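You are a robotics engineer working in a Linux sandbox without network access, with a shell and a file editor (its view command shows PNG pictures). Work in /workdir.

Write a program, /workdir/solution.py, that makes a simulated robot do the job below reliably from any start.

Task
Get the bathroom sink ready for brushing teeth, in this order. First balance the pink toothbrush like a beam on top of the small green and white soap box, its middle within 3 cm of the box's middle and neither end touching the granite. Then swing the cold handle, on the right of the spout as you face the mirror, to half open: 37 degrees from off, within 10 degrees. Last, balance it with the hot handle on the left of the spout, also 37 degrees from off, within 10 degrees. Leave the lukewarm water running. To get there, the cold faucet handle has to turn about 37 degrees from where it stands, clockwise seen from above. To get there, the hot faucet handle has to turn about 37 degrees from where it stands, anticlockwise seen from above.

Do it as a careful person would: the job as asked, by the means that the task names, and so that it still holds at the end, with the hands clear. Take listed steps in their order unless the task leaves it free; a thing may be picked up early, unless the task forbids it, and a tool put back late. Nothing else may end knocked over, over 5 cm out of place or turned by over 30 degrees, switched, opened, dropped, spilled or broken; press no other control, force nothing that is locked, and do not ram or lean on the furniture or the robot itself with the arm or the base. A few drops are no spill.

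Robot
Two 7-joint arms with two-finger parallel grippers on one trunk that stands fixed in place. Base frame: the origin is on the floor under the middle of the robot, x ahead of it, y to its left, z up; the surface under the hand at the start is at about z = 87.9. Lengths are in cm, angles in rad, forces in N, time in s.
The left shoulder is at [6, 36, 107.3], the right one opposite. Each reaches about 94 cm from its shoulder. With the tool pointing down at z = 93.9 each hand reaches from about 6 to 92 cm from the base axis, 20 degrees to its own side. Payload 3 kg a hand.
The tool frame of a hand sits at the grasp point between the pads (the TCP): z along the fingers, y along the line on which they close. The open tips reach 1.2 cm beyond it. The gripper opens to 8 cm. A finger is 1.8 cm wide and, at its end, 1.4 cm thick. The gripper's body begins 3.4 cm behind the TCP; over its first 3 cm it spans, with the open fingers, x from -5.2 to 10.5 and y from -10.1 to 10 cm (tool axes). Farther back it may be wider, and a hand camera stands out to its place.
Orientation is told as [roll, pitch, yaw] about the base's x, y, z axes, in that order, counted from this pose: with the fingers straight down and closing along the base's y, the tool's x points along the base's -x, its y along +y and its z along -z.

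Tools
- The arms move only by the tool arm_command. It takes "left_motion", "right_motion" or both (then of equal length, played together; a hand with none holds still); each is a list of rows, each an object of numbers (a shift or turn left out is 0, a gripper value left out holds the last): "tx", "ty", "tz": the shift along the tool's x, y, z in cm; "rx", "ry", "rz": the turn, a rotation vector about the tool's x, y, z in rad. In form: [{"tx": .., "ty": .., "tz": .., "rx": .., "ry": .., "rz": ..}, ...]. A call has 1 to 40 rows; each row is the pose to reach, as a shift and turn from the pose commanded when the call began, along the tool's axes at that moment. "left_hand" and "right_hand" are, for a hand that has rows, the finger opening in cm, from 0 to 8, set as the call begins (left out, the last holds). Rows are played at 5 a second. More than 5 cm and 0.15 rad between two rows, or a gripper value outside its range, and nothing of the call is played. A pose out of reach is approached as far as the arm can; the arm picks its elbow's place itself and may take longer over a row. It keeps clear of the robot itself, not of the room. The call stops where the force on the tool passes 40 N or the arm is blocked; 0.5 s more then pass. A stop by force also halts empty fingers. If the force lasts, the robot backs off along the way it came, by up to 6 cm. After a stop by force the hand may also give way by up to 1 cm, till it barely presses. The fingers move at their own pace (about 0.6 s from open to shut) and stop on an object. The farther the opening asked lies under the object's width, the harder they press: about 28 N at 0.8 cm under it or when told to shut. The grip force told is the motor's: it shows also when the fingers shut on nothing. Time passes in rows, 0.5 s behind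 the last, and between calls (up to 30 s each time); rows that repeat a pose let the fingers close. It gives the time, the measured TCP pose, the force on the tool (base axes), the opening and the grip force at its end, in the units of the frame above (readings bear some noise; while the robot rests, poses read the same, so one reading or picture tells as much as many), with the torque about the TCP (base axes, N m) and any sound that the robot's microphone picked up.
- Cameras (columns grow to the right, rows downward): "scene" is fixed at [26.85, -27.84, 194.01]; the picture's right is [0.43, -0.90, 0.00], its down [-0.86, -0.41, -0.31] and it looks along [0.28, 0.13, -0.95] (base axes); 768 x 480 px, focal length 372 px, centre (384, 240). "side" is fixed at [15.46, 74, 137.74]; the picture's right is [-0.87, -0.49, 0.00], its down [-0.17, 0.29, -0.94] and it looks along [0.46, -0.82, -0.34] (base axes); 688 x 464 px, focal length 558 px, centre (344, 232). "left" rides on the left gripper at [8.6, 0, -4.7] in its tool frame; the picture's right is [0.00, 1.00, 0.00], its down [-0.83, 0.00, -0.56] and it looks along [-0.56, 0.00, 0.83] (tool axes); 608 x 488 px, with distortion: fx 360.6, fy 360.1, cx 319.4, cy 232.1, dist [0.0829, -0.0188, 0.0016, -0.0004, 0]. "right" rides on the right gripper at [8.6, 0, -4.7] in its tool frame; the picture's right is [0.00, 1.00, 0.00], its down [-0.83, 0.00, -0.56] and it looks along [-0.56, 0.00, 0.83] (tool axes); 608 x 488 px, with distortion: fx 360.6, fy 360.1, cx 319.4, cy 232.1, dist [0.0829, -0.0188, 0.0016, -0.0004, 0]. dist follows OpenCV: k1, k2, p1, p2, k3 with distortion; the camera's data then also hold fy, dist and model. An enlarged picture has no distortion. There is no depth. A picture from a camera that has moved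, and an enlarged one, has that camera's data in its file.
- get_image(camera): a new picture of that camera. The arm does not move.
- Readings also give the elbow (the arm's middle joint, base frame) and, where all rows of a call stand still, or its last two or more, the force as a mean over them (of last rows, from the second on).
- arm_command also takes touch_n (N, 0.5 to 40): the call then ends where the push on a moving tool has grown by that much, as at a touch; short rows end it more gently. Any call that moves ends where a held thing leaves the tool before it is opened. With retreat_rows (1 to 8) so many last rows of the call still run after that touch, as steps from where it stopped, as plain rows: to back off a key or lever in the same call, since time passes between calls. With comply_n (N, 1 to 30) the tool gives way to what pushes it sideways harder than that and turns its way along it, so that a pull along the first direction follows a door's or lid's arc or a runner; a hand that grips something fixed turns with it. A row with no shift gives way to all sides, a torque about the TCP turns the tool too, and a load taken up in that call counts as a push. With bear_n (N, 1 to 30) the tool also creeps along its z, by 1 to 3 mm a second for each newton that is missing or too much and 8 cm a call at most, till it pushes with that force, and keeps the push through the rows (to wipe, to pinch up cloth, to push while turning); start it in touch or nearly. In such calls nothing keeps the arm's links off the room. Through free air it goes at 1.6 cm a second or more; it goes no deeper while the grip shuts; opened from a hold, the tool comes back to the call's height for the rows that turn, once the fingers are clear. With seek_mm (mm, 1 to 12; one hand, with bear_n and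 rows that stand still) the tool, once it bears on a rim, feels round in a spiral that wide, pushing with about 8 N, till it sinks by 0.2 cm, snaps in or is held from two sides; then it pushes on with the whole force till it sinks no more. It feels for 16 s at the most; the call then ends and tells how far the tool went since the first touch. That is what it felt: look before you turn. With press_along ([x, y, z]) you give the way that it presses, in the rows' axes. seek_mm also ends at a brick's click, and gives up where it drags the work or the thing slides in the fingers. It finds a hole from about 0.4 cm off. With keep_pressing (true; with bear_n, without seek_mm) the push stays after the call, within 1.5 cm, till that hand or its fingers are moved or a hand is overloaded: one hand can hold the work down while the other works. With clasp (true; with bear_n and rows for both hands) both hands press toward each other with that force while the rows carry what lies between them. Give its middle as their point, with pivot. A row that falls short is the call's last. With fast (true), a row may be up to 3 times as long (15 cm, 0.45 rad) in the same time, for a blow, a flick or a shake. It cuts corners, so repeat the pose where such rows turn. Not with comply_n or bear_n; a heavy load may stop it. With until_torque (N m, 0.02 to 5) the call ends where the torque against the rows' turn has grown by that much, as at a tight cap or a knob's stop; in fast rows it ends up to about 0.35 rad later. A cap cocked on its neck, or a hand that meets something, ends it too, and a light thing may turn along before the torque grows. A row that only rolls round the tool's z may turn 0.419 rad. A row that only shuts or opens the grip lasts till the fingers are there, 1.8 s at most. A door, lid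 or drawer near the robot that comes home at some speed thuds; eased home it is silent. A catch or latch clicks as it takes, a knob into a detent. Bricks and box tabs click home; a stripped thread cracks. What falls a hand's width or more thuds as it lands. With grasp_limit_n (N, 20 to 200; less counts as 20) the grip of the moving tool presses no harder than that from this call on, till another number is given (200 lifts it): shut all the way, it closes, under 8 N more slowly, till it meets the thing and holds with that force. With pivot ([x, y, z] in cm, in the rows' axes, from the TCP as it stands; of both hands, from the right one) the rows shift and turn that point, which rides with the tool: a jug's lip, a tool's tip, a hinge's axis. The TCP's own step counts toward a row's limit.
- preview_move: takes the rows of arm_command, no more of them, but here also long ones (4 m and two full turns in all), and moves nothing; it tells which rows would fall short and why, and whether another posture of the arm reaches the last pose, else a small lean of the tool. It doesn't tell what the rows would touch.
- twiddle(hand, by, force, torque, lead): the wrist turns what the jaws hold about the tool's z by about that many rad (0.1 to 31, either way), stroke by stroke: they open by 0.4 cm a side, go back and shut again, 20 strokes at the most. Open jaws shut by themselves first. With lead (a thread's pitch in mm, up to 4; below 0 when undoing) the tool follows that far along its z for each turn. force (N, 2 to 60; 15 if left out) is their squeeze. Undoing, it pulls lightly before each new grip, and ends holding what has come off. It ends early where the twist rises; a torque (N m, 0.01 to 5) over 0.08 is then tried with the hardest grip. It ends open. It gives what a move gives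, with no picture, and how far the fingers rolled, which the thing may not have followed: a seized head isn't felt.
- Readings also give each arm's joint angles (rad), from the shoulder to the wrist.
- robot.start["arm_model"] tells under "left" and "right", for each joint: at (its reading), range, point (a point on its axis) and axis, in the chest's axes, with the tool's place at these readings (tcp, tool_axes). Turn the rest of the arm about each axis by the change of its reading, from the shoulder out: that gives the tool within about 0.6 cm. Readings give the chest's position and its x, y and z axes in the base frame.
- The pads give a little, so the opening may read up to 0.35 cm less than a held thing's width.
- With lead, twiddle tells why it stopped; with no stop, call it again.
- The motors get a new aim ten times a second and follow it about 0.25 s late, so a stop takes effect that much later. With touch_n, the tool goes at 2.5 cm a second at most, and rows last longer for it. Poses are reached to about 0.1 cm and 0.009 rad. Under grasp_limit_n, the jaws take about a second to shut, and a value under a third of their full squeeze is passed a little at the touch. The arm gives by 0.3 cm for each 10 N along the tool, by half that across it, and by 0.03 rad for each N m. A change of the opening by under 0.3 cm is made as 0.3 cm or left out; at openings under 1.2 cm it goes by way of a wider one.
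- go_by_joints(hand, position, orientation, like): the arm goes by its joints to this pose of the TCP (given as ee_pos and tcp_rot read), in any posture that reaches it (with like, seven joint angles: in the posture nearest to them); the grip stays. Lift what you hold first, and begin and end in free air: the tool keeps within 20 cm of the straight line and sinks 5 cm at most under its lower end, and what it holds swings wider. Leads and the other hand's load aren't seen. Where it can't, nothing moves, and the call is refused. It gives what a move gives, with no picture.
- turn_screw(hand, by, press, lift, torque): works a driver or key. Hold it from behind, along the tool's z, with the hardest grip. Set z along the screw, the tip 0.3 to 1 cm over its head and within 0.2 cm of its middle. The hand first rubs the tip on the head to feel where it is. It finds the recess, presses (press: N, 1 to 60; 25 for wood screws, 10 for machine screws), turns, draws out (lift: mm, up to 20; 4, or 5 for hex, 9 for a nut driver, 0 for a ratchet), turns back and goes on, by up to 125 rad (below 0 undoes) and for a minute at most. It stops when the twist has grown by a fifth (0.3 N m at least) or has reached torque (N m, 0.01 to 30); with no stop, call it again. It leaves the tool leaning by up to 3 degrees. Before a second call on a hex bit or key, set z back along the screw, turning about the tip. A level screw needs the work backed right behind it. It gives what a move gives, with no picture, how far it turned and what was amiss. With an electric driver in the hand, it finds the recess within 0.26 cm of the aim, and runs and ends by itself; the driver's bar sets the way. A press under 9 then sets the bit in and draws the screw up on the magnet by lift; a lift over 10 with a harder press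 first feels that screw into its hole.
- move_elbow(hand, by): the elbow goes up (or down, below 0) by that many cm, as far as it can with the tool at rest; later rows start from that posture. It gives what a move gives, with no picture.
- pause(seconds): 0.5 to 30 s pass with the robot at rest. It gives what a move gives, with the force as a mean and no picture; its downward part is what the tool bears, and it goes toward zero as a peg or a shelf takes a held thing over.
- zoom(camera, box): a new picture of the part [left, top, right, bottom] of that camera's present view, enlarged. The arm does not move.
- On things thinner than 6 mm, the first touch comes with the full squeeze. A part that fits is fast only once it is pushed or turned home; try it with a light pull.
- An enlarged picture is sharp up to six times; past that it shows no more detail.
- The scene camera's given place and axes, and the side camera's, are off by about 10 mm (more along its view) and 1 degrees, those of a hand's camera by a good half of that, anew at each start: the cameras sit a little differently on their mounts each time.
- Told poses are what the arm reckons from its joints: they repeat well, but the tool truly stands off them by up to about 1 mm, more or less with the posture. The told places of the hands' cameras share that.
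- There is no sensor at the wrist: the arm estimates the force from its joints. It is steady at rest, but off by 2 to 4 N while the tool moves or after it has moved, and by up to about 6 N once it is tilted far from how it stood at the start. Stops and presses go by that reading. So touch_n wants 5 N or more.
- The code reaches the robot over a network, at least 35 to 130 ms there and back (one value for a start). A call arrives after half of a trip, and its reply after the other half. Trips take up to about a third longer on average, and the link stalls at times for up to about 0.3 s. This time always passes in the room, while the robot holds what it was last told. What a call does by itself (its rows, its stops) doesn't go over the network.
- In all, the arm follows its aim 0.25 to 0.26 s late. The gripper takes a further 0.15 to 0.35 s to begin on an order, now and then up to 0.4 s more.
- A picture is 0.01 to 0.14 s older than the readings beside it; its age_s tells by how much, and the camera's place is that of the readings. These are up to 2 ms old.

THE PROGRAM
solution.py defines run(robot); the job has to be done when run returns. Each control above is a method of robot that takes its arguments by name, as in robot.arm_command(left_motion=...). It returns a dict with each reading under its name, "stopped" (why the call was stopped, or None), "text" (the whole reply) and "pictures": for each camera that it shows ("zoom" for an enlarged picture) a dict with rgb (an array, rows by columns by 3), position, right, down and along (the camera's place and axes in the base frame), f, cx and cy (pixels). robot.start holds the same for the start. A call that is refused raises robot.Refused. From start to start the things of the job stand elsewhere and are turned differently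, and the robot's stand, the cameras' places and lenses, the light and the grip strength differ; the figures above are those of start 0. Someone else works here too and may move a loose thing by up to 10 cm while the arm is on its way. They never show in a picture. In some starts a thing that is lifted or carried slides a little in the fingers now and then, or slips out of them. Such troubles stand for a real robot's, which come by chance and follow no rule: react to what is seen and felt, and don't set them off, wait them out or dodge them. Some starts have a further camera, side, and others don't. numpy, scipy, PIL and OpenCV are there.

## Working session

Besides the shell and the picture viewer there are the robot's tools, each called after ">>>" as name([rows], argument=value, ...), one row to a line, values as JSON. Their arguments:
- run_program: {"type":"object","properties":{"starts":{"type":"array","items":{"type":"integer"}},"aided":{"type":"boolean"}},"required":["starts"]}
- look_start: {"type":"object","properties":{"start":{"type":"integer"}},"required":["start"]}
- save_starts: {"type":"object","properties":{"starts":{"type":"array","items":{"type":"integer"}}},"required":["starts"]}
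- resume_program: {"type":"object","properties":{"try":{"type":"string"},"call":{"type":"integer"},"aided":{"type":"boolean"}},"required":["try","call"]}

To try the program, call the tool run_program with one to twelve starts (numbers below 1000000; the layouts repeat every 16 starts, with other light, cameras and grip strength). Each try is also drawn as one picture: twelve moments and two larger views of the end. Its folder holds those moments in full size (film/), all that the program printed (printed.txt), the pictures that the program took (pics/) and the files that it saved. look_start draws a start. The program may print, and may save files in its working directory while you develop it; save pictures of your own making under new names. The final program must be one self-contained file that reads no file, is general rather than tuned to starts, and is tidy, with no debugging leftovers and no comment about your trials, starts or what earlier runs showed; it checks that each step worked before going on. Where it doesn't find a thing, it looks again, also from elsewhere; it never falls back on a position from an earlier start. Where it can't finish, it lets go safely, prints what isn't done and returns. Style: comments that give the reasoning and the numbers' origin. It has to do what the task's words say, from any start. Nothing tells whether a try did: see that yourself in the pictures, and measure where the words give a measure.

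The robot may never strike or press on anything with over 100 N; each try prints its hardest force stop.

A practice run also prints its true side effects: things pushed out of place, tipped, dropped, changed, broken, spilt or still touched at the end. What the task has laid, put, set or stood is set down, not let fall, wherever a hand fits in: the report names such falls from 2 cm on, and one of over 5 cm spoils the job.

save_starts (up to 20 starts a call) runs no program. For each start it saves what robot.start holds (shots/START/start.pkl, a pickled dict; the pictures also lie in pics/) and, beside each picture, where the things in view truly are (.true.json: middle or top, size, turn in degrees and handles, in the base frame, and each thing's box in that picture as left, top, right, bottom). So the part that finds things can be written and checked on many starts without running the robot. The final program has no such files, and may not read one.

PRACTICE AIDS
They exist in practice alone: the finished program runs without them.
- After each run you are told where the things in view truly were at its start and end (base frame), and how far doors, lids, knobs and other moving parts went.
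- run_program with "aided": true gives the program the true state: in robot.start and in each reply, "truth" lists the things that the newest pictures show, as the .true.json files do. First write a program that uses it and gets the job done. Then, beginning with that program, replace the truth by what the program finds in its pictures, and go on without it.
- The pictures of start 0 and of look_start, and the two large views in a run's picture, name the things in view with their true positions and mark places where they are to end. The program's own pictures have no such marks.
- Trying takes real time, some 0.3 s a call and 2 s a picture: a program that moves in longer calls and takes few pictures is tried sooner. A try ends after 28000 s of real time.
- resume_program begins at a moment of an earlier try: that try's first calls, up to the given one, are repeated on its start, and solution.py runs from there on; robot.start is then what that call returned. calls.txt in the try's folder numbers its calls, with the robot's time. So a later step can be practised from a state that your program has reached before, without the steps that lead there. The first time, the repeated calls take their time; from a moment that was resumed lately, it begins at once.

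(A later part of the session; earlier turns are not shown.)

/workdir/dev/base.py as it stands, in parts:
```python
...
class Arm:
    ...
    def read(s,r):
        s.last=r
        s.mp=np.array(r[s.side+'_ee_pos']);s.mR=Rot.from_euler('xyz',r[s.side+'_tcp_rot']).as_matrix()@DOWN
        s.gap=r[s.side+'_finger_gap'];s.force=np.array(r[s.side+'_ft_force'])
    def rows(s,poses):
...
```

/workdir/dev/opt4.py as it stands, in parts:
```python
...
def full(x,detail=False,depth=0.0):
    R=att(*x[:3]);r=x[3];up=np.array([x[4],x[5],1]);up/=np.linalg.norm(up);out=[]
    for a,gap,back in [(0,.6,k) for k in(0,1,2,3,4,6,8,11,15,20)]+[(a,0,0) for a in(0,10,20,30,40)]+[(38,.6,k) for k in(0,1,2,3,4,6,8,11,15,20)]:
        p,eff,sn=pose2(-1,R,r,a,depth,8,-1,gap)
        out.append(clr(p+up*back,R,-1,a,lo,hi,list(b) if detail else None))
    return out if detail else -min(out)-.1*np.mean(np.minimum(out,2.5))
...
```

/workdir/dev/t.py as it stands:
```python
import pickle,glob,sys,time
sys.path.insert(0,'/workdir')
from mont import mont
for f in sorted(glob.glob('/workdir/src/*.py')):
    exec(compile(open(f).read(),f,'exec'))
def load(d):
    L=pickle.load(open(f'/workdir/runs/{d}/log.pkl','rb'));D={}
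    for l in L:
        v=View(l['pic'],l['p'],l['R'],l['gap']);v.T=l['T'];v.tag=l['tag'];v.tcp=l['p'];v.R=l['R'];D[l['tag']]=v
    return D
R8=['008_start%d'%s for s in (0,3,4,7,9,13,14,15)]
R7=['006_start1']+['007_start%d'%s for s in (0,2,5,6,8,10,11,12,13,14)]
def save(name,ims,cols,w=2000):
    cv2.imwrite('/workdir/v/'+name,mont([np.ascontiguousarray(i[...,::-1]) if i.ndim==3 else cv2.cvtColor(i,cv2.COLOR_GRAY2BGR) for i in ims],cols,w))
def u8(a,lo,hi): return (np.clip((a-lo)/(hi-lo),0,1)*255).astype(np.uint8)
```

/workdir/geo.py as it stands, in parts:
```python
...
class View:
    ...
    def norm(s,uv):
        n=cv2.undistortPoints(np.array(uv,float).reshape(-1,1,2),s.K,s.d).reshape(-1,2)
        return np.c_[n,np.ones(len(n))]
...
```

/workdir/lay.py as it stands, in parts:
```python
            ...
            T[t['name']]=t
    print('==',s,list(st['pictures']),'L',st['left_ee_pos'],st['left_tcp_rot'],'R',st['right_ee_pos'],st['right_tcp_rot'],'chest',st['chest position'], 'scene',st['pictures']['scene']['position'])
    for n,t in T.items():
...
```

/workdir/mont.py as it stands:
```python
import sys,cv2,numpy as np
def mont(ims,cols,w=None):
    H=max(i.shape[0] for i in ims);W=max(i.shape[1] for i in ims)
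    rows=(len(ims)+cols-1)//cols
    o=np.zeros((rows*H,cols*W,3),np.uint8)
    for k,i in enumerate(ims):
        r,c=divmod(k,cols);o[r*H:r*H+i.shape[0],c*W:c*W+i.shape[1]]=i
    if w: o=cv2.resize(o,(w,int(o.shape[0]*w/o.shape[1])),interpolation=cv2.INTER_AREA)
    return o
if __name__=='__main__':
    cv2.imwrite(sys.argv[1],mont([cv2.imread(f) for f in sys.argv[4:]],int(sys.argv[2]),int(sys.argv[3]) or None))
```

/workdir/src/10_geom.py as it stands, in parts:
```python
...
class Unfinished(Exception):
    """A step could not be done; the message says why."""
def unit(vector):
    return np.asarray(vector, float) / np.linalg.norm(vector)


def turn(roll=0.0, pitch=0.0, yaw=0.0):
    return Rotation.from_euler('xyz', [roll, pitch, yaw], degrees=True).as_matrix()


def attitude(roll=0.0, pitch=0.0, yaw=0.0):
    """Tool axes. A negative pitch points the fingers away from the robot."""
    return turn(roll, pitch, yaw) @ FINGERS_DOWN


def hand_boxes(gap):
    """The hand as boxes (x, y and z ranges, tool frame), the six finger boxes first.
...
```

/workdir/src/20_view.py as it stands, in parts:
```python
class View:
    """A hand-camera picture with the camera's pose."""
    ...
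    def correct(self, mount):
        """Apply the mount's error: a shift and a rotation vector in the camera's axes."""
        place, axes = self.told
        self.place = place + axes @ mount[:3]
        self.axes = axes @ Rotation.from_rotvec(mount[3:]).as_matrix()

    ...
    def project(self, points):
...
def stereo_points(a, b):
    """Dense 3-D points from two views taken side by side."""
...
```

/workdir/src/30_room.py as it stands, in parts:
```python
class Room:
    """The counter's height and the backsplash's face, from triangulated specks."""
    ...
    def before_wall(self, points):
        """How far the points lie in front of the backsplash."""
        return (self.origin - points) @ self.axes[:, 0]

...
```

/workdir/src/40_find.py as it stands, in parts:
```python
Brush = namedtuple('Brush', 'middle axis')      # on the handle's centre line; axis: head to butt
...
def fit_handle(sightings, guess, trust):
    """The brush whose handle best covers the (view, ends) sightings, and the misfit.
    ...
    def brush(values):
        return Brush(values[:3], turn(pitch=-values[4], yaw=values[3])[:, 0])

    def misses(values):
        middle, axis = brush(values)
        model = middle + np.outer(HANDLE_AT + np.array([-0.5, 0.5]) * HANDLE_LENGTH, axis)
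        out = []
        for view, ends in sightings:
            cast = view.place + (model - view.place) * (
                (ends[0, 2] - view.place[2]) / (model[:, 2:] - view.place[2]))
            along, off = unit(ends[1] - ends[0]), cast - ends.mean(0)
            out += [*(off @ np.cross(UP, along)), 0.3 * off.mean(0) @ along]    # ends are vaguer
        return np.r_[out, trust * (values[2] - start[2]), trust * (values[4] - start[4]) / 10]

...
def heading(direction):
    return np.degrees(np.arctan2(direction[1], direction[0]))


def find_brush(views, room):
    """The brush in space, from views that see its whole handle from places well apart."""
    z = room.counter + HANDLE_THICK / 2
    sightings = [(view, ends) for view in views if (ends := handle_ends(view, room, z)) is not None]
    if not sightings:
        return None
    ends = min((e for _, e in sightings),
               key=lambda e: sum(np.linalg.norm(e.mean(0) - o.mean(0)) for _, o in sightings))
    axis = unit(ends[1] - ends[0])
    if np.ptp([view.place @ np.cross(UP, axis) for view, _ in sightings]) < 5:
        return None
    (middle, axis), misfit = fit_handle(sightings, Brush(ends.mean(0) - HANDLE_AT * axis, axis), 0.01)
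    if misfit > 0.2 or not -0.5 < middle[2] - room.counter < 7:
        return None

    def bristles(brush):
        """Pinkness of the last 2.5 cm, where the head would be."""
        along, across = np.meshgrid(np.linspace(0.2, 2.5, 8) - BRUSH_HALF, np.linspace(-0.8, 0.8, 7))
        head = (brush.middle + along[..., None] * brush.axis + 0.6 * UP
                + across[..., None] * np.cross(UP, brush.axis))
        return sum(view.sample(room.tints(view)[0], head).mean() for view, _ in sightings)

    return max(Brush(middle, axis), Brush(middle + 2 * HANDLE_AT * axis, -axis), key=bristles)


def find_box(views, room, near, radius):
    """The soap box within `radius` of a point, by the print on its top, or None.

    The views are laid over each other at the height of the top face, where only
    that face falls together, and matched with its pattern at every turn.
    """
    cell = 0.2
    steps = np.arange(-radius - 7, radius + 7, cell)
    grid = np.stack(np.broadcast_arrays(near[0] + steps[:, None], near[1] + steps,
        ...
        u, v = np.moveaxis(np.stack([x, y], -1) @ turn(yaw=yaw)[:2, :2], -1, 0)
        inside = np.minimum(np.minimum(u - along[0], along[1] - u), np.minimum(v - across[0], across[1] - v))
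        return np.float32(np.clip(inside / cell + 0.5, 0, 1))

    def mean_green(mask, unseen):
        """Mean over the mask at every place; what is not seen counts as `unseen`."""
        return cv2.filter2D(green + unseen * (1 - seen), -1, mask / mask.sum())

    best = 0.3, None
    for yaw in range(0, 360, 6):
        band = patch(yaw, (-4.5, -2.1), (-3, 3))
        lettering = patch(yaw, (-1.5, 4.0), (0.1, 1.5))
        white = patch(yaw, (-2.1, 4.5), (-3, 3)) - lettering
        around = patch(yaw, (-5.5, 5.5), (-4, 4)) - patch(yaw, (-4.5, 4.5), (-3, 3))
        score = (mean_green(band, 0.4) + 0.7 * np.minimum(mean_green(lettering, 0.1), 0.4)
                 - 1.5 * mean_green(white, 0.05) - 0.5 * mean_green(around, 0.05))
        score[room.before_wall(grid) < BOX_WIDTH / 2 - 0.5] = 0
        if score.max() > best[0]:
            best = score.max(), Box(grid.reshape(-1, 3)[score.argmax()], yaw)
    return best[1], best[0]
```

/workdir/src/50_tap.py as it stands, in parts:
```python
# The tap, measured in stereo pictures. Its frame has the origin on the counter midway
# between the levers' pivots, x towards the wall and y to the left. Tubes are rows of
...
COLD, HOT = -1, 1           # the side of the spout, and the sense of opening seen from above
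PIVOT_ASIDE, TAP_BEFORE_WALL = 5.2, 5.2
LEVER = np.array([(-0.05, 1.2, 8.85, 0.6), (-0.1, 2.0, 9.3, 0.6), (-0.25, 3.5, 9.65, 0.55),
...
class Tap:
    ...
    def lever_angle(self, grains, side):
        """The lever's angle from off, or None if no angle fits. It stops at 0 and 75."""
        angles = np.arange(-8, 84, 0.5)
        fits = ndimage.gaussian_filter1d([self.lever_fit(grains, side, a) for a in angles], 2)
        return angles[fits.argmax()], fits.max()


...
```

```bash
cd /workdir; python3 - <<'E'
s=open('src/40_find.py').read()
old=s[s.index("        model = middle + np.outer(HANDLE_AT"):s.index("        return np.r_[out, trust")]
new='''        tips = middle + np.outer(HANDLE_AT + np.array([-0.5, 0.5]) * HANDLE_LENGTH, axis)
        corners = tips + np.array([-0.5, 0.5])[:, None, None] * HANDLE_THICK * UP
        out = []
        for view, ends in sightings:
            rays, along = corners - view.place, unit(ends[1] - ends[0])
            off = view.place + rays * (ends[0, 2] - view.place[2]) / rays[..., 2:] - ends.mean(0)
            lengthwise = (off @ along).max() + (off @ along).min()      # vaguer, so it weighs less
            out += [*(off.mean(0) @ np.cross(UP, along)), 0.15 * lengthwise]
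'''
s=s.replace(old,new)
s=s.replace("best = 0.3, None","best = 0.7, None            # the box scores about 1, other green things under 0.6").replace("    return best[1], best[0]","    return best[1]")
old=s[s.index("    return max(Brush(middle, axis)"):s.index("def find_box")]
new='''    brush = max(Brush(middle, axis), Brush(middle + 2 * HANDLE_AT * axis, -axis), key=bristles)
    for support in (0, BOX_HEIGHT):     # lying flat, its support tells the height more exactly
        flat = z + support
        if abs(brush.middle[2] - flat) < 0.6 and abs(axis[2]) < 0.06:
            level = Brush(np.r_[brush.middle[:2], flat], unit(brush.axis * [1, 1, 0]))
            return fit_handle(sightings, level, 100)[0]
    return brush


'''
s=s.replace(old,new)
open('src/40_find.py','w').write(s)
s=open('src/50_tap.py').read()
s=s.replace("        return angles[fits.argmax()], fits.max()","        return angles[fits.argmax()] if fits.max() > 0.38 else None").replace("= 5.2, 5.2","= 5.2, 5.15")
open('src/50_tap.py','w').write(s)
E
cat > src/45_obst.py <<'E'
def beyond_box(points, box):
    """How far points lie outside the box along its length, width and above its top."""
    local = (points - box.top) @ turn(yaw=box.yaw)
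    return np.concatenate([abs(local[..., :2]) - [BOX_LENGTH / 2, BOX_WIDTH / 2], local[..., 2:]], -1)


class Obstacles:
    """Distances to whatever else stands on the counter, from stereo pairs, in 1 cm cells."""

    def __init__(self, pairs, room, brush, box):
        self.room = room
        clouds = [stereo_points(*pair) for pair in pairs]
        points = np.concatenate(clouds)
        points = points[(points[:, 2] > room.counter + 1.5) & (room.before_wall(points) > 1.5)]
        for (view, _), cloud in zip(pairs, clouds):
            points = points[~self.seen_through(points, view, cloud)]
        along = np.clip((points - brush.middle) @ brush.axis, -BRUSH_HALF, BRUSH_HALF)
        off_brush = np.linalg.norm(points - brush.middle - along[:, None] * brush.axis, axis=1)
        points = points[(off_brush > 2) & (beyond_box(points, box).max(1) > 2)]

        self.corner, size = np.array([0, -120, room.counter]), np.array([110, 160, 36])
        counts, _ = np.histogramdd(points - self.corner, size, [(0, n) for n in size])
        tops = ((counts >= 5) * np.arange(1, size[2] + 1)).max(2)       # fewer points are noise
        tops[tops > 7] = size[2]        # a tall thing's top may be too near for the cameras
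        solid = np.arange(size[2]) < tops[..., None]
        solid[0, 0, 0] = True           # so that a bare counter has distances, too
        self.distance = ndimage.distance_transform_edt(~solid) - 0.5

    @staticmethod
    def seen_through(points, view, cloud):
        """Which points are false matches, since this view saw something behind them."""
        def cells(spots):
            return tuple(np.clip(view.project(spots) // 4 + 1, 0, 199).astype(int).T)

        nearest = np.full((200, 200), np.inf)
        np.minimum.at(nearest, cells(cloud), np.linalg.norm(cloud - view.place, axis=1))
        behind = nearest[cells(points)] - np.linalg.norm(points - view.place, axis=1)
        return np.isfinite(behind) & (behind > 3)

    def clearance(self, points, box=None):
        """Least distance of each set of points (last but one axis) from things, wall and box."""
        cells = np.moveaxis(points - self.corner - 0.5, -1, 0)
        things = ndimage.map_coordinates(self.distance, cells, order=1, mode='nearest')
        front, above = self.room.before_wall(points), points[..., 2] - self.room.counter - SPLASH_HEIGHT
        splash = np.where(above > 0, np.hypot(np.maximum(front, 0), above), front)
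        least = np.minimum(things, np.minimum(splash, front + MIRROR_BACK))
        if box is not None:
            least = np.minimum(least, beyond_box(points, box).max(-1))
        return least.min(-1)


E
cat > src/60_arm.py <<'E'
class Arm:
    """One arm with its camera. Poses are (TCP, tool axes) in the base frame."""

    def __init__(self, robot, side):
        self.robot, self.side = robot, side
        self.mount = np.zeros(6)
        self.read(robot.start)
        self.start = self.tcp
        model = robot.start['arm_model'][side]
        self.shoulder = np.add(robot.start['chest position'], model['point'][0])
        wrist = np.subtract(model['point'][5], model['tcp'])
        self.wrist_back = -wrist @ np.array(model['tool_axes'])[:, 2]
        self.wrist_aside = np.sqrt(wrist @ wrist - self.wrist_back ** 2)

    def read(self, reply):
        self.tcp = np.array(reply[self.side + '_ee_pos'])
        self.axes = attitude(*np.degrees(reply[self.side + '_tcp_rot']))
        self.gap = reply[self.side + '_finger_gap']

    def rows(self, poses):
        rows = [np.r_[(tcp - self.tcp) @ self.axes, Rotation.from_matrix(self.axes.T @ axes).as_rotvec()]
                for tcp, axes in poses]
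        names = 'tx', 'ty', 'tz', 'rx', 'ry', 'rz'
        return {self.side + '_motion': [dict(zip(names, map(float, row))) for row in rows]}

    def play(self, poses, gap=None, **options):
        """Go through the poses; True if the hand got to the last one unhindered."""
        if gap is not None:
            options[self.side + '_hand'] = gap
        for first in range(0, len(poses), 40):
            reply = self.robot.arm_command(**self.rows(poses[first:first + 40]), **options)
            self.read(reply)
            if reply['stopped']:
                return False
        return np.linalg.norm(self.tcp - poses[-1][0]) < 0.8

    def go(self, tcp, axes=None, step=3.5, **options):
        """Go in a straight line, `step` cm and at most 0.12 rad a row."""
        axes = self.axes if axes is None else axes
        angle = Rotation.from_matrix(self.axes.T @ axes).magnitude()
        count = int(max(np.linalg.norm(tcp - self.tcp) / step, angle / 0.12)) + 1
        poses = between((self.tcp, self.axes), (tcp, axes), count)
        return self.play(poses + poses[-1:], **options)     # the last row lets it settle

    def set_gap(self, gap):
        return self.play([(self.tcp, self.axes)] * 7, gap)  # the jaws take up to 1.4 s

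    def rise_to(self, z):
        """Straight up, which is always free, and gently while still near the things."""
        if z - self.tcp[2] > 8:
            self.go(self.tcp + 4 * UP, step=1.2)
        if z - self.tcp[2] > 0.5:
            self.go(np.r_[self.tcp[:2], z])

    def can_reach(self, poses):
        return 'short' not in self.robot.preview_move(**self.rows(poses))['text']

    def cramped(self, tcp, axes):
        """Whether the wrist would be nearer the shoulder than the folded elbow (20.5 cm) allows."""
        offset = tcp - self.wrist_back * axes[:, 2] - self.shoulder
        along = offset @ axes[:, 2]
        return np.hypot(np.sqrt(offset @ offset - along ** 2) - self.wrist_aside, along) < 23

    def look(self):
        picture = self.robot.get_image(camera=self.side)['pictures'][self.side]
        view = View(picture, self.tcp, self.axes, self.gap)
        view.correct(self.mount)
        return view

    def look_from(self, tcp, axes):
        if not self.go(tcp, axes, gap=8) and np.linalg.norm(self.tcp - tcp) > 6:
            raise Unfinished(f'the {self.side} hand was held up on its way to a viewpoint')
        return self.look()

    def calibrate(self, views):
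        """Calibrate the camera on these views, and return the room as they show it."""
        self.mount, points = calibrate(views)
        for view in views:
            view.correct(self.mount)
        return Room(points)


def between(start, end, count):
    """`count` evenly spaced poses from just after `start` up to `end`."""
    twist = Rotation.from_matrix(start[1].T @ end[1]).as_rotvec()
    return [(start[0] + (end[0] - start[0]) * share, start[1] @ Rotation.from_rotvec(twist * share).as_matrix())
            for share in np.arange(1, count + 1) / count]


E
cat > src/70_plan.py <<'E'
CARRY_LIFT = BOX_HEIGHT + 1.3       # just clears the box, so a slipping brush cannot fall far
PICK_GAP, RELEASE_GAP = 3.6, 2.6


def box_skin(boxes):
    """Points on the boxes' faces, at most 2.5 cm apart."""
    points = []
    for box in boxes:
        grid = np.array(list(itertools.product(
            *[np.linspace(low, high, int((high - low) / 2.5) + 2) for low, high in box])))
        points.append(grid[((grid == np.min(box, 1)) | (grid == np.max(box, 1))).any(1)])
    return np.concatenate(points)


def brush_axes(brush):
    left = unit(np.cross(UP, brush.axis))
    return np.c_[brush.axis, left, np.cross(brush.axis, left)]


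def lifted(brush, z):
    """The brush held level with its centre line at height z."""
    return Brush(np.r_[brush.middle[:2], z], unit(brush.axis * [1, 1, 0]))


def risk(margin):
    """The cost of a margin: it falls by e for each 0.5 cm, about the error to expect."""
    return np.exp(-np.asarray(margin) / 0.5)


class Grip:
    """A way to hold the handle: `along` cm from the brush's middle towards the butt,
    the hand pitched by `pitch`, with its camera over the head (yaw 0) or the butt (180)."""

    def __init__(self, along, pitch, yaw):
        self.axes = attitude(pitch=pitch, yaw=yaw)
        lowest_corner = 1.2 * np.cos(np.radians(pitch)) + 0.9 * abs(np.sin(np.radians(pitch)))
        # The fingertips stay 2 mm above what the handle lies on.
        self.tcp = np.array([along, 0, lowest_corner + 0.2 - HANDLE_THICK / 2])
        # From here the whole handle is in the picture, between the open fingers.
        self.viewpoint = np.r_[HANDLE_AT - 4 * np.cos(np.radians(yaw)), 0, 6.5]
        self.hand = self.tcp + box_skin(hand_boxes(PICK_GAP)) @ self.axes.T
        self.brush = box_skin([((-BRUSH_HALF, BRUSH_HALF), (-0.65, 0.65), (-0.45, 1.05))])
        self.skin = np.r_[self.hand, self.brush]

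    def pose(self, brush, tcp=None):
        axes = brush_axes(brush)
        return brush.middle + axes @ (self.tcp if tcp is None else tcp), axes @ self.axes


class Planner:
    """Chooses the grip and the brush's place so that hand and brush keep clear of everything."""

    def __init__(self, arm, room, obstacles):
        self.arm, self.room, self.obstacles = arm, room, obstacles
        self.carry_z = room.counter + HANDLE_THICK / 2 + CARRY_LIFT

    def workable(self, grip, brush):
        """The elbow has room to fold, and the wrist turns by less than its 100 degrees."""
        tcp, axes = grip.pose(brush)
        return abs(heading(axes[:, 1]) - 90) < 90 and not self.arm.cramped(tcp, axes)

    def pick_risk(self, grip, brush, box):
        if not self.workable(grip, brush):
            return np.inf
        hands = np.array([grip.hand, grip.hand + grip.viewpoint - grip.tcp])
        beside = None if brush.middle[2] > box.top[2] else box
        return risk(self.obstacles.clearance(brush.middle + hands @ brush_axes(brush).T, beside)).sum()

    def carry_risk(self, grip, start, goal):
        ends = [(np.r_[b.middle[:2], self.carry_z], brush_axes(lifted(b, 0))) for b in (start, goal)]
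        skins = np.array([middle + grip.skin @ axes.T for middle, axes in between(*ends, 8)[:-1]])
        return risk(self.obstacles.clearance(skins).min())

    def goal_on_box(self, grip, start, box):
        """The best place for the brush on the box, with its risk.

        Close to the backsplash the brush has to lie at a slant, and beside the
        cup the hand has to turn away; elsewhere it keeps its direction.
        """
        steps = np.arange(-2, 2.1, 0.5)
        shifts = np.array([(x, y, 0) for x in steps for y in steps if np.hypot(x, y) < 2.1])
        middles = box.top + shifts + HANDLE_THICK / 2 * UP
        options = []
        for yaw in heading(start.axis) + np.arange(-180, 180, 6):
            axes = turn(yaw=yaw)
            if not self.workable(grip, Brush(box.top, axes[:, 0])):
                continue
            weights = middles + WEIGHT_AT * axes[:, 0]
            cost = (risk(self.obstacles.clearance(middles[:, None] + grip.skin @ axes.T))
                    + risk(-beyond_box(weights, box)[:, :2].max(1))             # it must not tip
                    # The task allows 3 cm; that is kept for the middle by length and by weight.
                    + risk(3 - np.linalg.norm(shifts, axis=1))
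                    + risk(3 - np.linalg.norm((weights - box.top)[:, :2], axis=1)) / 2
                    + 0.03 * abs(yaw - heading(start.axis)) / 90)
            options.append((cost.min(), Brush(middles[cost.argmin()], axes[:, 0])))
        options = sorted(options, key=lambda option: option[0])[:12]
        return min(((cost + self.carry_risk(grip, start, goal), goal) for cost, goal in options),
                   key=lambda option: option[0], default=(np.inf, None))

    def plan(self, brush, box):
        """The grip, the goal, and whether the goal is on the box.

        Close to the robot the elbow forces a grip that leans towards the wall. If that
        will not do at the box, the brush is first laid down halfway, to be taken anew.
        """
        # Pitched further back than -12 degrees, the camera would meet the bristles.
        grips = [Grip(*g) for g in itertools.product((2.0, 0.6, -0.8), (-12, 0, 10, 22), (0, 180))]
        picks = {grip: self.pick_risk(grip, brush, box) for grip in grips}
        grips = [grip for grip in grips if picks[grip] < 1.5]
        plans = []
        for grip in grips:
            cost, goal = self.goal_on_box(grip, brush, box)
            plans.append((picks[grip] + cost, grip, goal, True))

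        best_grip = Grip(-0.8, -12, 0)
        if grips and not self.workable(best_grip, brush):
            grip = min(grips, key=picks.get)
            for share in np.arange(0.1, 0.8, 0.05):
                spot = brush.middle + share * (box.top - brush.middle)
                halfway = Brush(np.r_[spot[:2], self.carry_z - CARRY_LIFT], self.room.axes[:, 0])
                if self.workable(best_grip, halfway._replace(middle=halfway.middle - halfway.axis)):
                    lying = self.obstacles.clearance(halfway.middle + grip.skin @ self.room.axes.T, box)
                    cost = (picks[grip] + self.carry_risk(grip, brush, halfway) + risk(lying)
                            + self.goal_on_box(best_grip, halfway, box)[0])
                    plans.append((cost + 0.15, grip, halfway, False))       # handling it twice

        for cost, grip, goal, on_box in sorted(plans, key=lambda plan: plan[0]):
            if cost < 2 and self.arm.can_reach([grip.pose(brush, grip.viewpoint), grip.pose(brush),
                                                grip.pose(lifted(goal, self.carry_z)), grip.pose(goal)]):
                self.cost = cost
                return grip, goal, on_box
        return None


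E
cat > dev/t7.py <<'E'
exec(open('/workdir/dev/t.py').read())
class FakeRobot:
    start=pickle.load(open('/workdir/shots/0/start.pkl','rb'))
    def preview_move(s,**k):return {'text':'ok'}
arm=Arm(FakeRobot(),'right');print(arm.wrist_back,arm.wrist_aside,arm.shoulder)
ims=[]
for d in R8:
    D=load(d);V=[D[k] for k in D if k[0]=='r'];t=time.time();room=arm.calibrate(V);t0=time.time()
    b=find_brush(V,room);box=find_box(V,room,[55,-40],40);t1=time.time()
    O=Obstacles([(D[f'r{k}0'],D[f'r{k}1']) for k in range(4)],room,b,box);t2=time.time()
    pl=Planner(arm,room,O);g,goal,on=pl.plan(b,box);t3=time.time()
    sk=goal.middle+g.skin@brush_axes(goal).T;n=len(g.hand)
    print(d,round(room.counter,2),(b.middle-V[0].T['pink toothbrush']['centre']).round(2),'grip',g.tcp.round(1),round(np.degrees(np.arcsin(-g.axes[0,2]))),'goal',(goal.middle-box.top).round(1),round(heading(goal.axis)),on,'cost',round(pl.cost,2),'clr',O.clearance(sk[:n]).round(1),O.clearance(sk[n:]).round(1),'pick',O.clearance(b.middle+g.hand@brush_axes(b).T,box).round(1),np.round([t0-t,t1-t0,t2-t1,t3-t2],1))
    H=(O.distance<0).sum(2);im=cv2.resize(cv2.applyColorMap(u8(H,0,10),cv2.COLORMAP_TURBO)[...,::-1],None,fx=5,fy=5,interpolation=0)
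    for p in np.r_[sk,b.middle+g.skin@brush_axes(b).T]:cv2.circle(im,(int((p[1]+120)*5),int(p[0]*5)),1,(255,255,255),-1)
    x=int(room.origin[0]*5);im[x]=255
    ims.append(im[100:450,50:650][::-1,::-1])
save('a.png',ims,3,1800)
E
python3 dev/t7.py
```

```text
20.682007 8.826368814634419 [  6.  -36.  107.3]
008_start0 87.95 [-0.07 -0.08 -0.2 ] grip [-0.8  0.   1.1] -12 goal [-2.  -0.5  0.5] 42 True cost 0.41 clr 1.1 1.4 pick 1.3 [2.  3.5 0.6 1. ]
008_start3 87.89 [-0.11  0.03 -0.26] grip [-0.8  0.   1.1] -12 goal [-1.   0.5  0.5] -36 True cost 0.09 clr 2.8 1.9 pick 8.4 [2.  3.3 0.5 1.1]
008_start4 87.9 [ 0.17 -0.23 -0.25] grip [-0.8  0.   1. ] 0 goal [-1.   0.   0.5] 0 True cost 0.22 clr 6.8 7.2 pick 0.9 [1.8 3.3 0.5 1. ]
008_start7 87.97 [ 0.    0.01 -0.18] grip [2. 0. 1.] 0 goal [-1.   0.5  0.5] -1 True cost 0.38 clr 4.4 2.6 pick 0.6 [1.8 3.2 0.5 1.3]Traceback (most recent call last):
  File "/workdir/dev/t7.py", line 11, in <module>
    pl=Planner(arm,room,O);g,goal,on=pl.plan(b,box);t3=time.time()
                           ^^^^^^^^^
TypeError: cannot unpack non-iterable NoneType object
```

View /workdir/v/a.png

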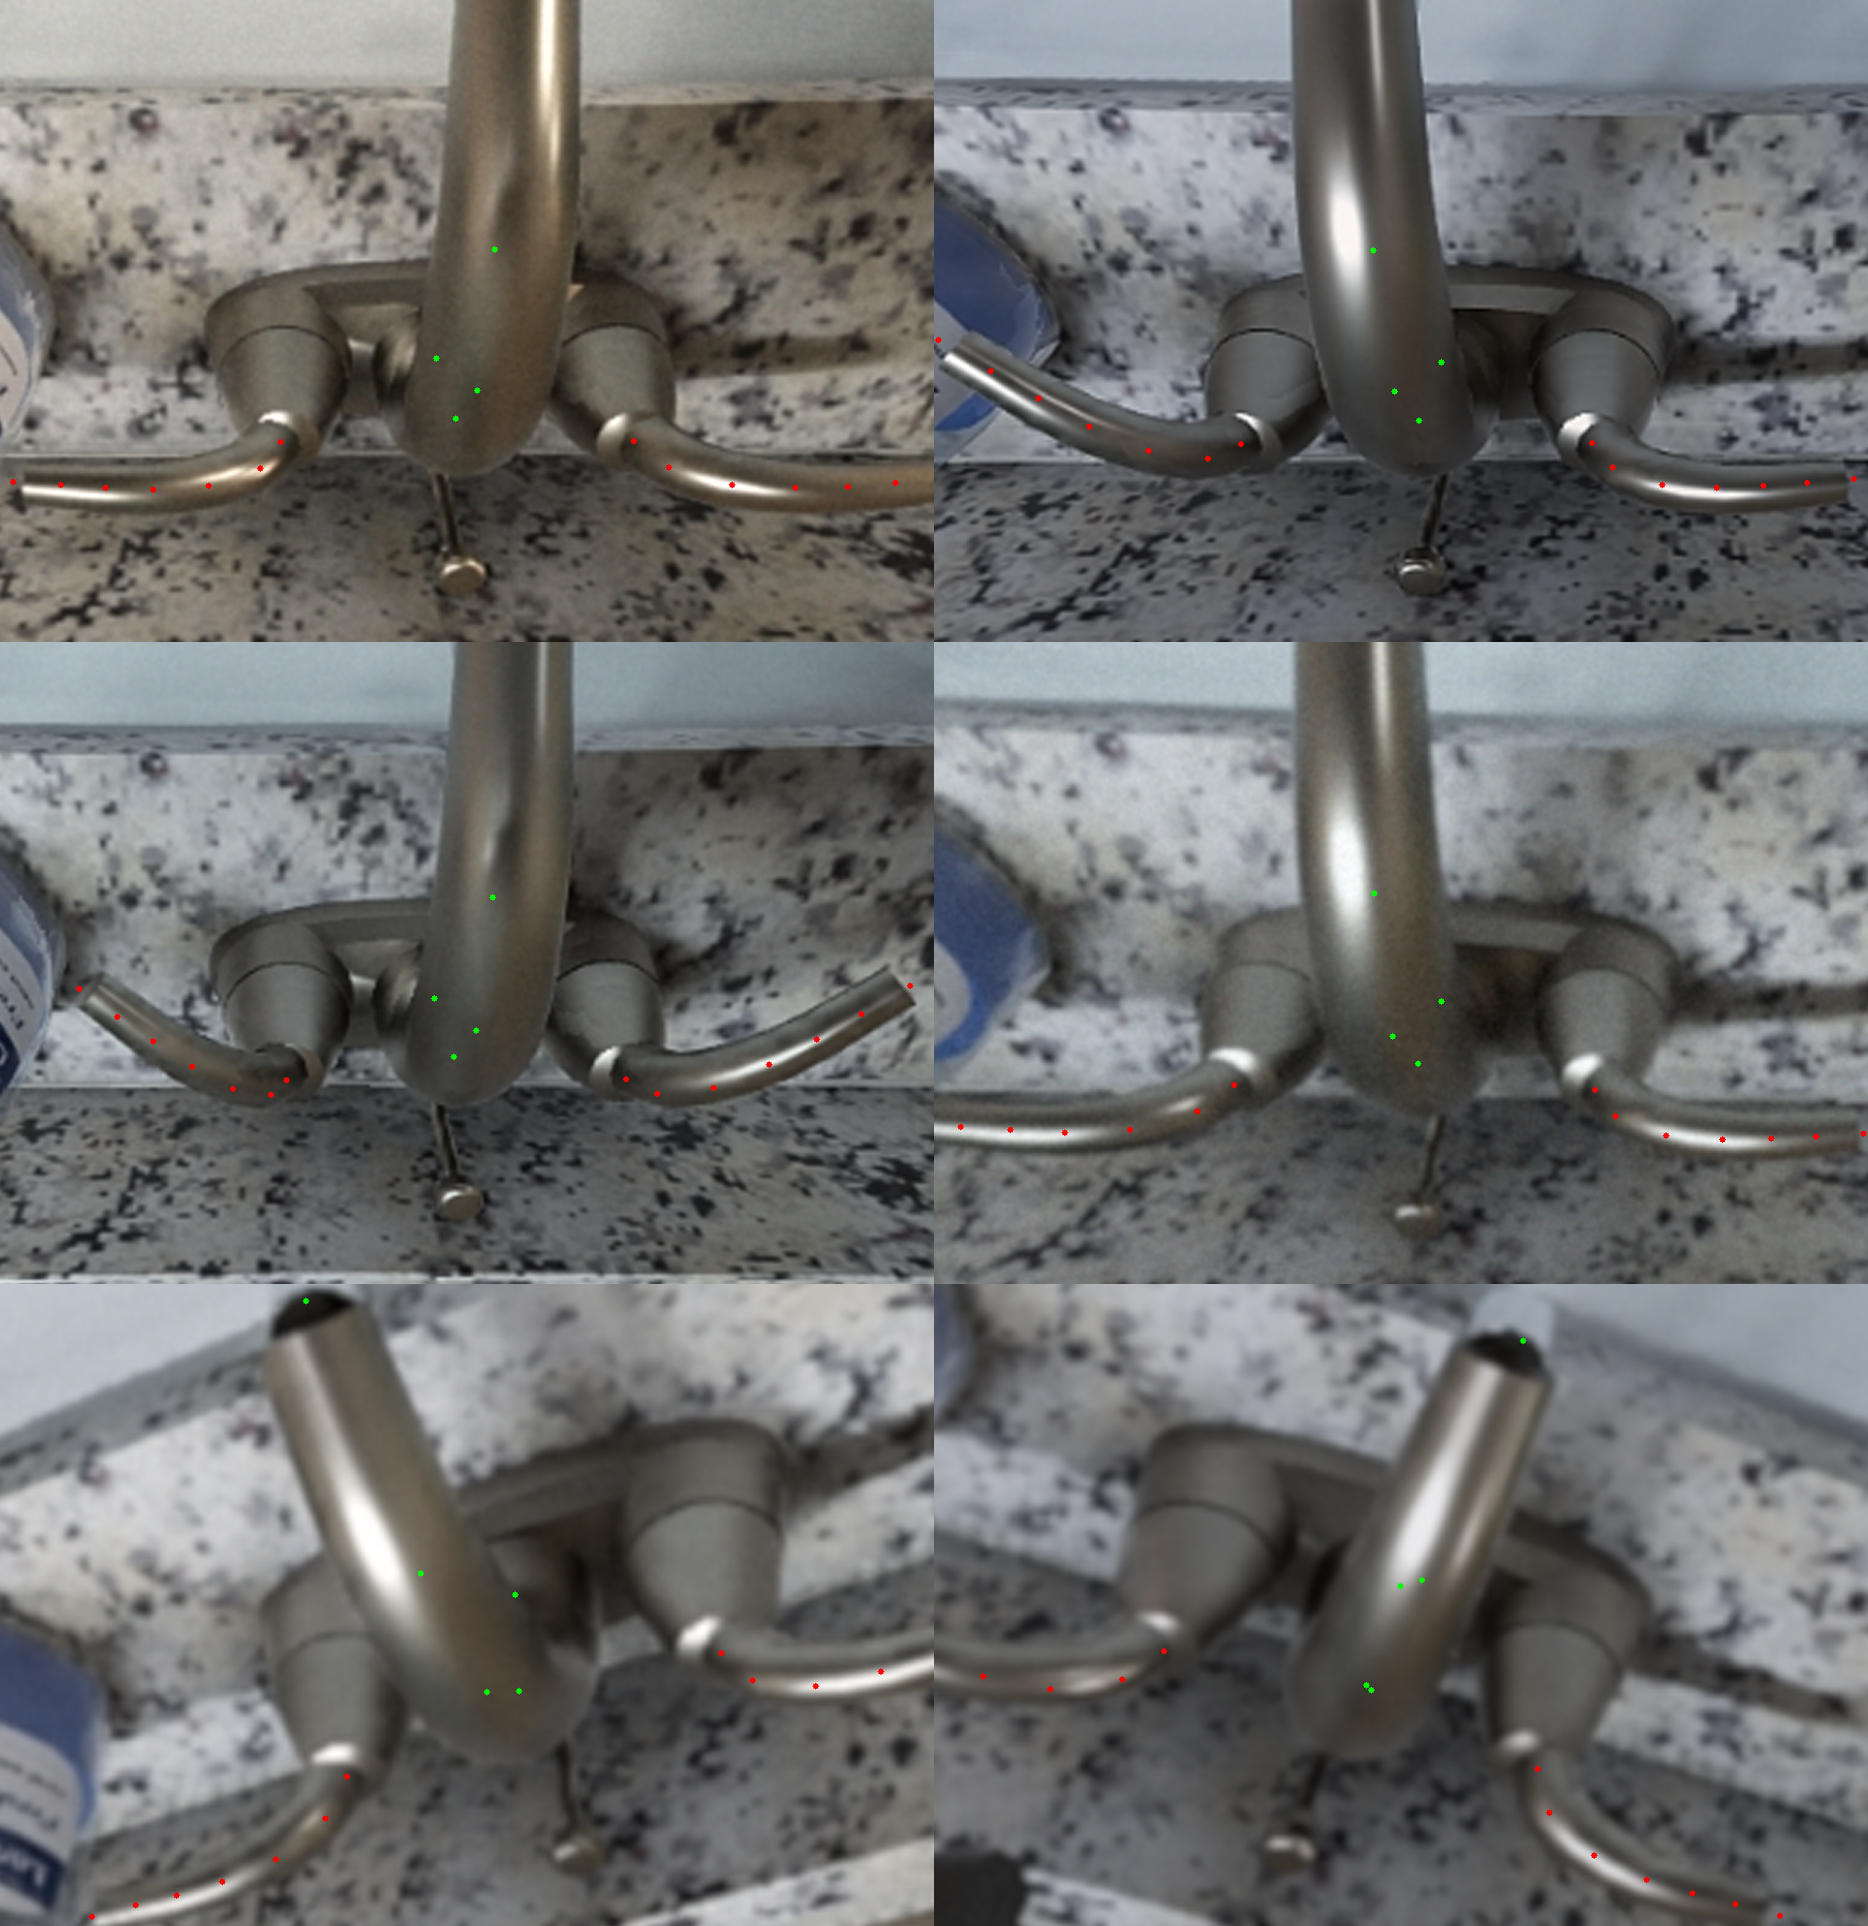

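```bash
cd /workdir; python3 - <<'E'
s=open('dev/t7.py').read()
s=s.replace("g,goal,on=pl.plan(b,box);","pl.cost=99;g,goal,on=pl.plan(b,box) or (Grip(0,0,0),b,None);")
open('dev/t7.py','w').write(s)
E
python3 dev/t7.py
```

```text
20.682007 8.826368814634419 [  6.  -36.  107.3]
008_start0 87.95 [-0.07 -0.08 -0.2 ] grip [-0.8  0.   1.1] -12 goal [-2.  -0.5  0.5] 42 True cost 0.41 clr 1.1 1.4 pick 1.3 [1.9 3.  0.5 0.8]
008_start3 87.89 [-0.11  0.03 -0.26] grip [-0.8  0.   1.1] -12 goal [-1.   0.5  0.5] -36 True cost 0.09 clr 2.8 1.9 pick 8.4 [1.8 2.8 0.4 0.9]
008_start4 87.9 [ 0.17 -0.23 -0.25] grip [-0.8  0.   1. ] 0 goal [-1.   0.   0.5] 0 True cost 0.22 clr 6.8 7.2 pick 0.9 [1.8 2.8 0.5 0.9]
008_start7 87.97 [ 0.    0.01 -0.18] grip [2. 0. 1.] 0 goal [-1.   0.5  0.5] -1 True cost 0.38 clr 4.4 2.6 pick 0.6 [1.7 2.8 0.4 1.3]
008_start9 87.97 [ 0.08 -0.01 -0.18] grip [0. 0. 1.] 0 goal [-23.6   6.4  -2.7] 0 None cost 99 clr -0.5 1.6 pick -0.5 [1.7 2.8 0.4 0. ]
008_start13 87.85 [-0.18 -0.23 -0.3 ] grip [0. 0. 1.] 0 goal [-14.6 -16.3  -2.7] 0 None cost 99 clr 1.6 3.5 pick 1.6 [1.7 3.2 0.5 0.4]
008_start14 88.04 [-0.05 -0.11 -0.11] grip [2.  0.  1.1] -12 goal [-1.  -0.5  0.5] 30 True cost 0.11 clr 2.1 2.3 pick 1.9 [1.6 3.1 0.4 0.8]
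008_start15 87.75 [-0.26 -0.16 -0.4 ] grip [-0.8  0.   1. ] 0 goal [-1.   0.5  0.5] -36 True cost 0.09 clr 4.6 6.1 pick 2.0 [1.8 3.1 0.5 0.8]
```

View /workdir/v/a.png

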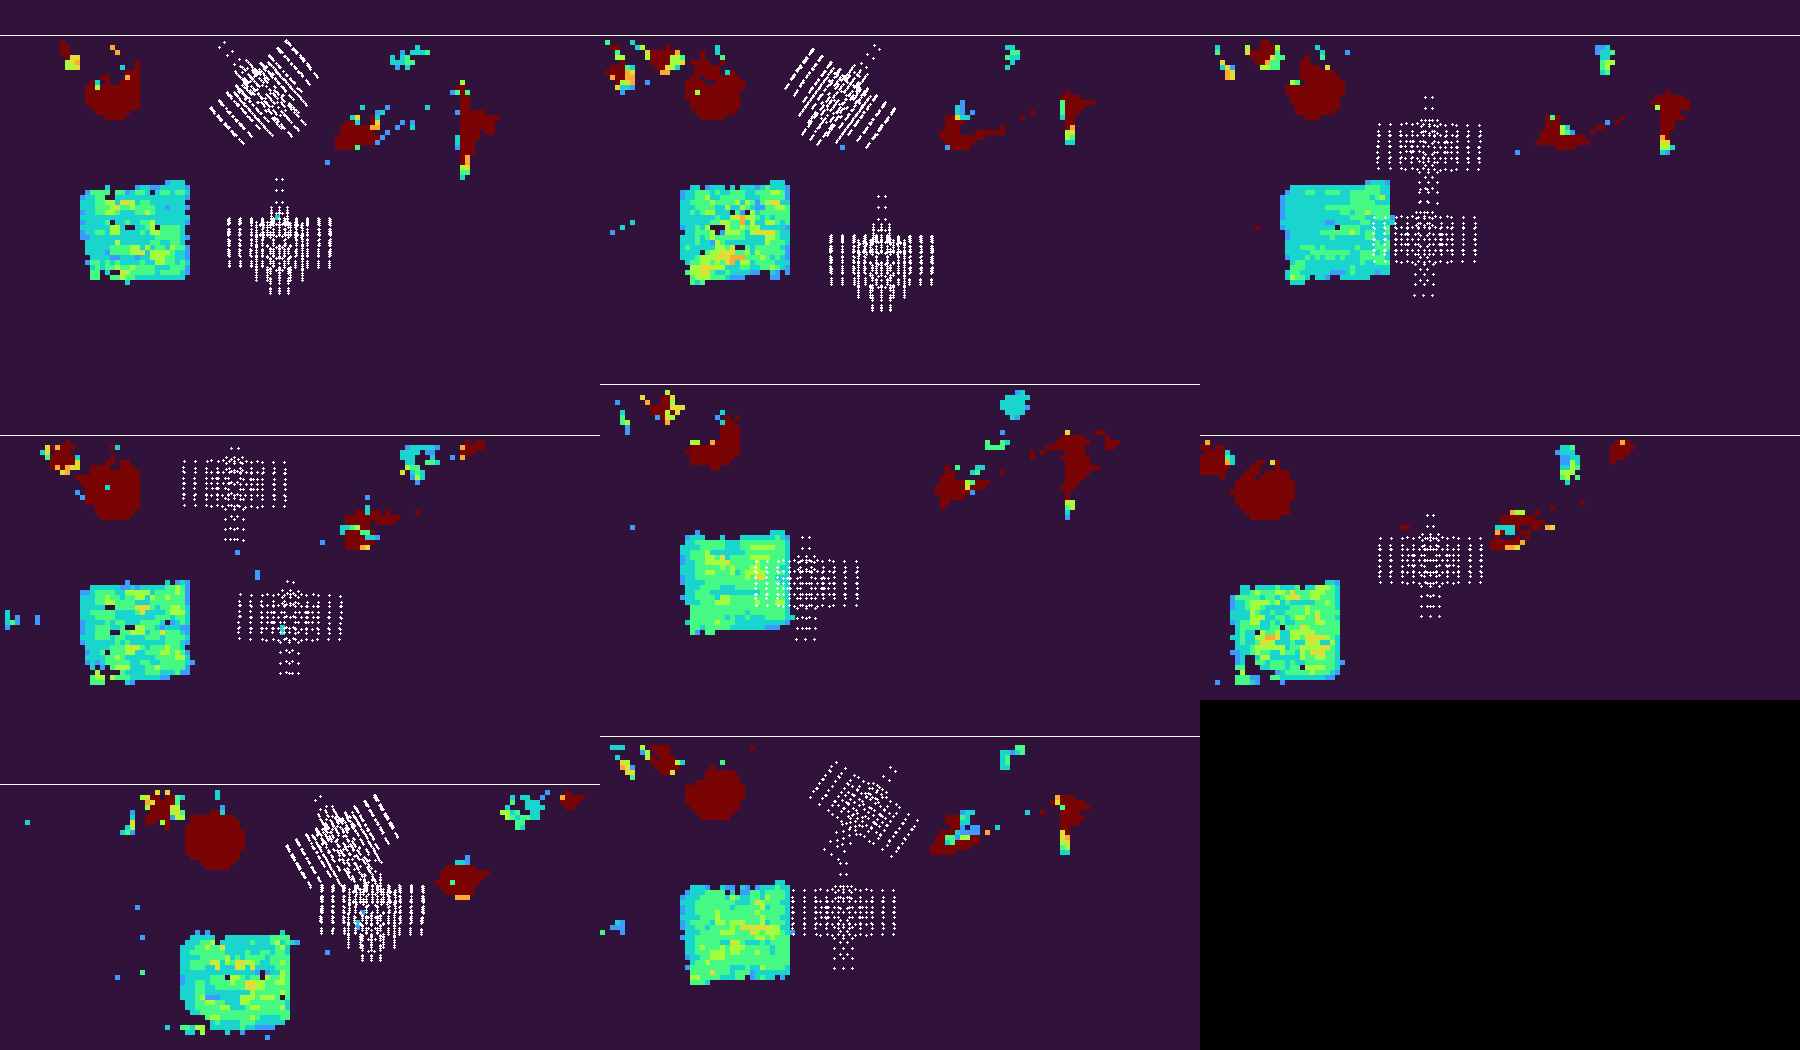

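```bash
cd /workdir; python3 - <<'E'
s=open('src/45_obst.py').read()
old=s[s.index("        tops = ((counts"):s.index("    @staticmethod")]
new='''        # Glare makes a few false points here and there; things make patches of 20 cells and more.
        labels, _ = ndimage.label(counts >= 5, np.ones((3, 3, 3)))
        filled = (labels > 0) & (np.bincount(labels.ravel()) >= 20)[labels]
        tops = (filled * np.arange(1, size[2] + 1)).max(2)
        # A tall thing counts all the way up, as its top may be too near for the cameras.
        # Low things, like the cloth, come out too high and do no harm when grazed.
        tall, low = tops > 8, np.arange(size[2]) < np.minimum(tops - 1, 4)[..., None]
        tall[0, 0] = low[0, 0, 0] = True        # so that a bare counter has distances, too
        self.distance = np.minimum(ndimage.distance_transform_edt(~tall)[..., None] - 0.5,
                                   ndimage.distance_transform_edt(~low) + 0.7)

'''
s=s.replace(old,new);open('src/45_obst.py','w').write(s)
s=open('src/70_plan.py').read()
s=s.replace("PICK_GAP, RELEASE_GAP = 3.6, 2.6","OPEN_GAP = 2.8                      # 8 mm free on either side of the handle").replace("PICK_GAP","OPEN_GAP")
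open('src/70_plan.py','w').write(s)
s=open('dev/t7.py').read()
s=s.replace("H=(O.distance<0).sum(2)","H=(O.distance<.71).sum(2)")
open('dev/t7.py','w').write(s)
E
python3 dev/t7.py
```

```text
20.682007 8.826368814634419 [  6.  -36.  107.3]
008_start0 87.95 [-0.07 -0.08 -0.2 ] grip [-0.8  0.   1.1] -12 goal [-2.   0.5  0.5] -42 True cost 0.31 clr 1.1 1.5 pick 9.8 [1.9 3.1 0.5 0.8]
008_start3 87.89 [-0.11  0.03 -0.26] grip [-0.8  0.   1.1] -12 goal [-1.   0.5  0.5] -36 True cost 0.08 clr 2.8 1.9 pick 9.9 [1.8 2.9 0.5 0.9]
008_start4 87.9 [ 0.17 -0.23 -0.25] grip [-0.8  0.   1. ] 0 goal [-1.   0.   0.5] 0 True cost 0.05 clr 8.5 8.5 pick 3.1 [1.6 2.9 0.5 0.9]
008_start7 87.97 [ 0.    0.01 -0.18] grip [-0.8  0.   1.1] 10 goal [-1.  -0.5  0.5] 29 True cost 0.06 clr 2.9 3.5 pick 9.4 [1.7 2.9 0.5 1.3]
008_start9 87.97 [ 0.08 -0.01 -0.18] grip [2.  0.  1.1] 10 goal [-1.   0.5  0.5] -36 True cost 0.11 clr 5.4 8.2 pick 1.6 [1.8 2.9 0.4 0.8]
008_start13 87.85 [-0.18 -0.23 -0.3 ] grip [-0.8  0.   1.1] -12 goal [-1.  -0.5  0.5] 42 True cost 0.11 clr 3.8 4.3 pick 2.2 [1.7 3.1 0.4 0.8]
008_start14 88.04 [-0.05 -0.11 -0.11] grip [-0.8  0.   1.1] -12 goal [-1.  -0.5  0.5] 36 True cost 0.07 clr 3.7 2.8 pick 4.1 [1.7 3.1 0.5 0.9]
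008_start15 87.75 [-0.26 -0.16 -0.4 ] grip [-0.8  0.   1.1] -12 goal [-1.   0.5  0.5] -36 True cost 0.07 clr 4.8 6.1 pick 3.6 [1.7 3.3 0.5 0.9]
```

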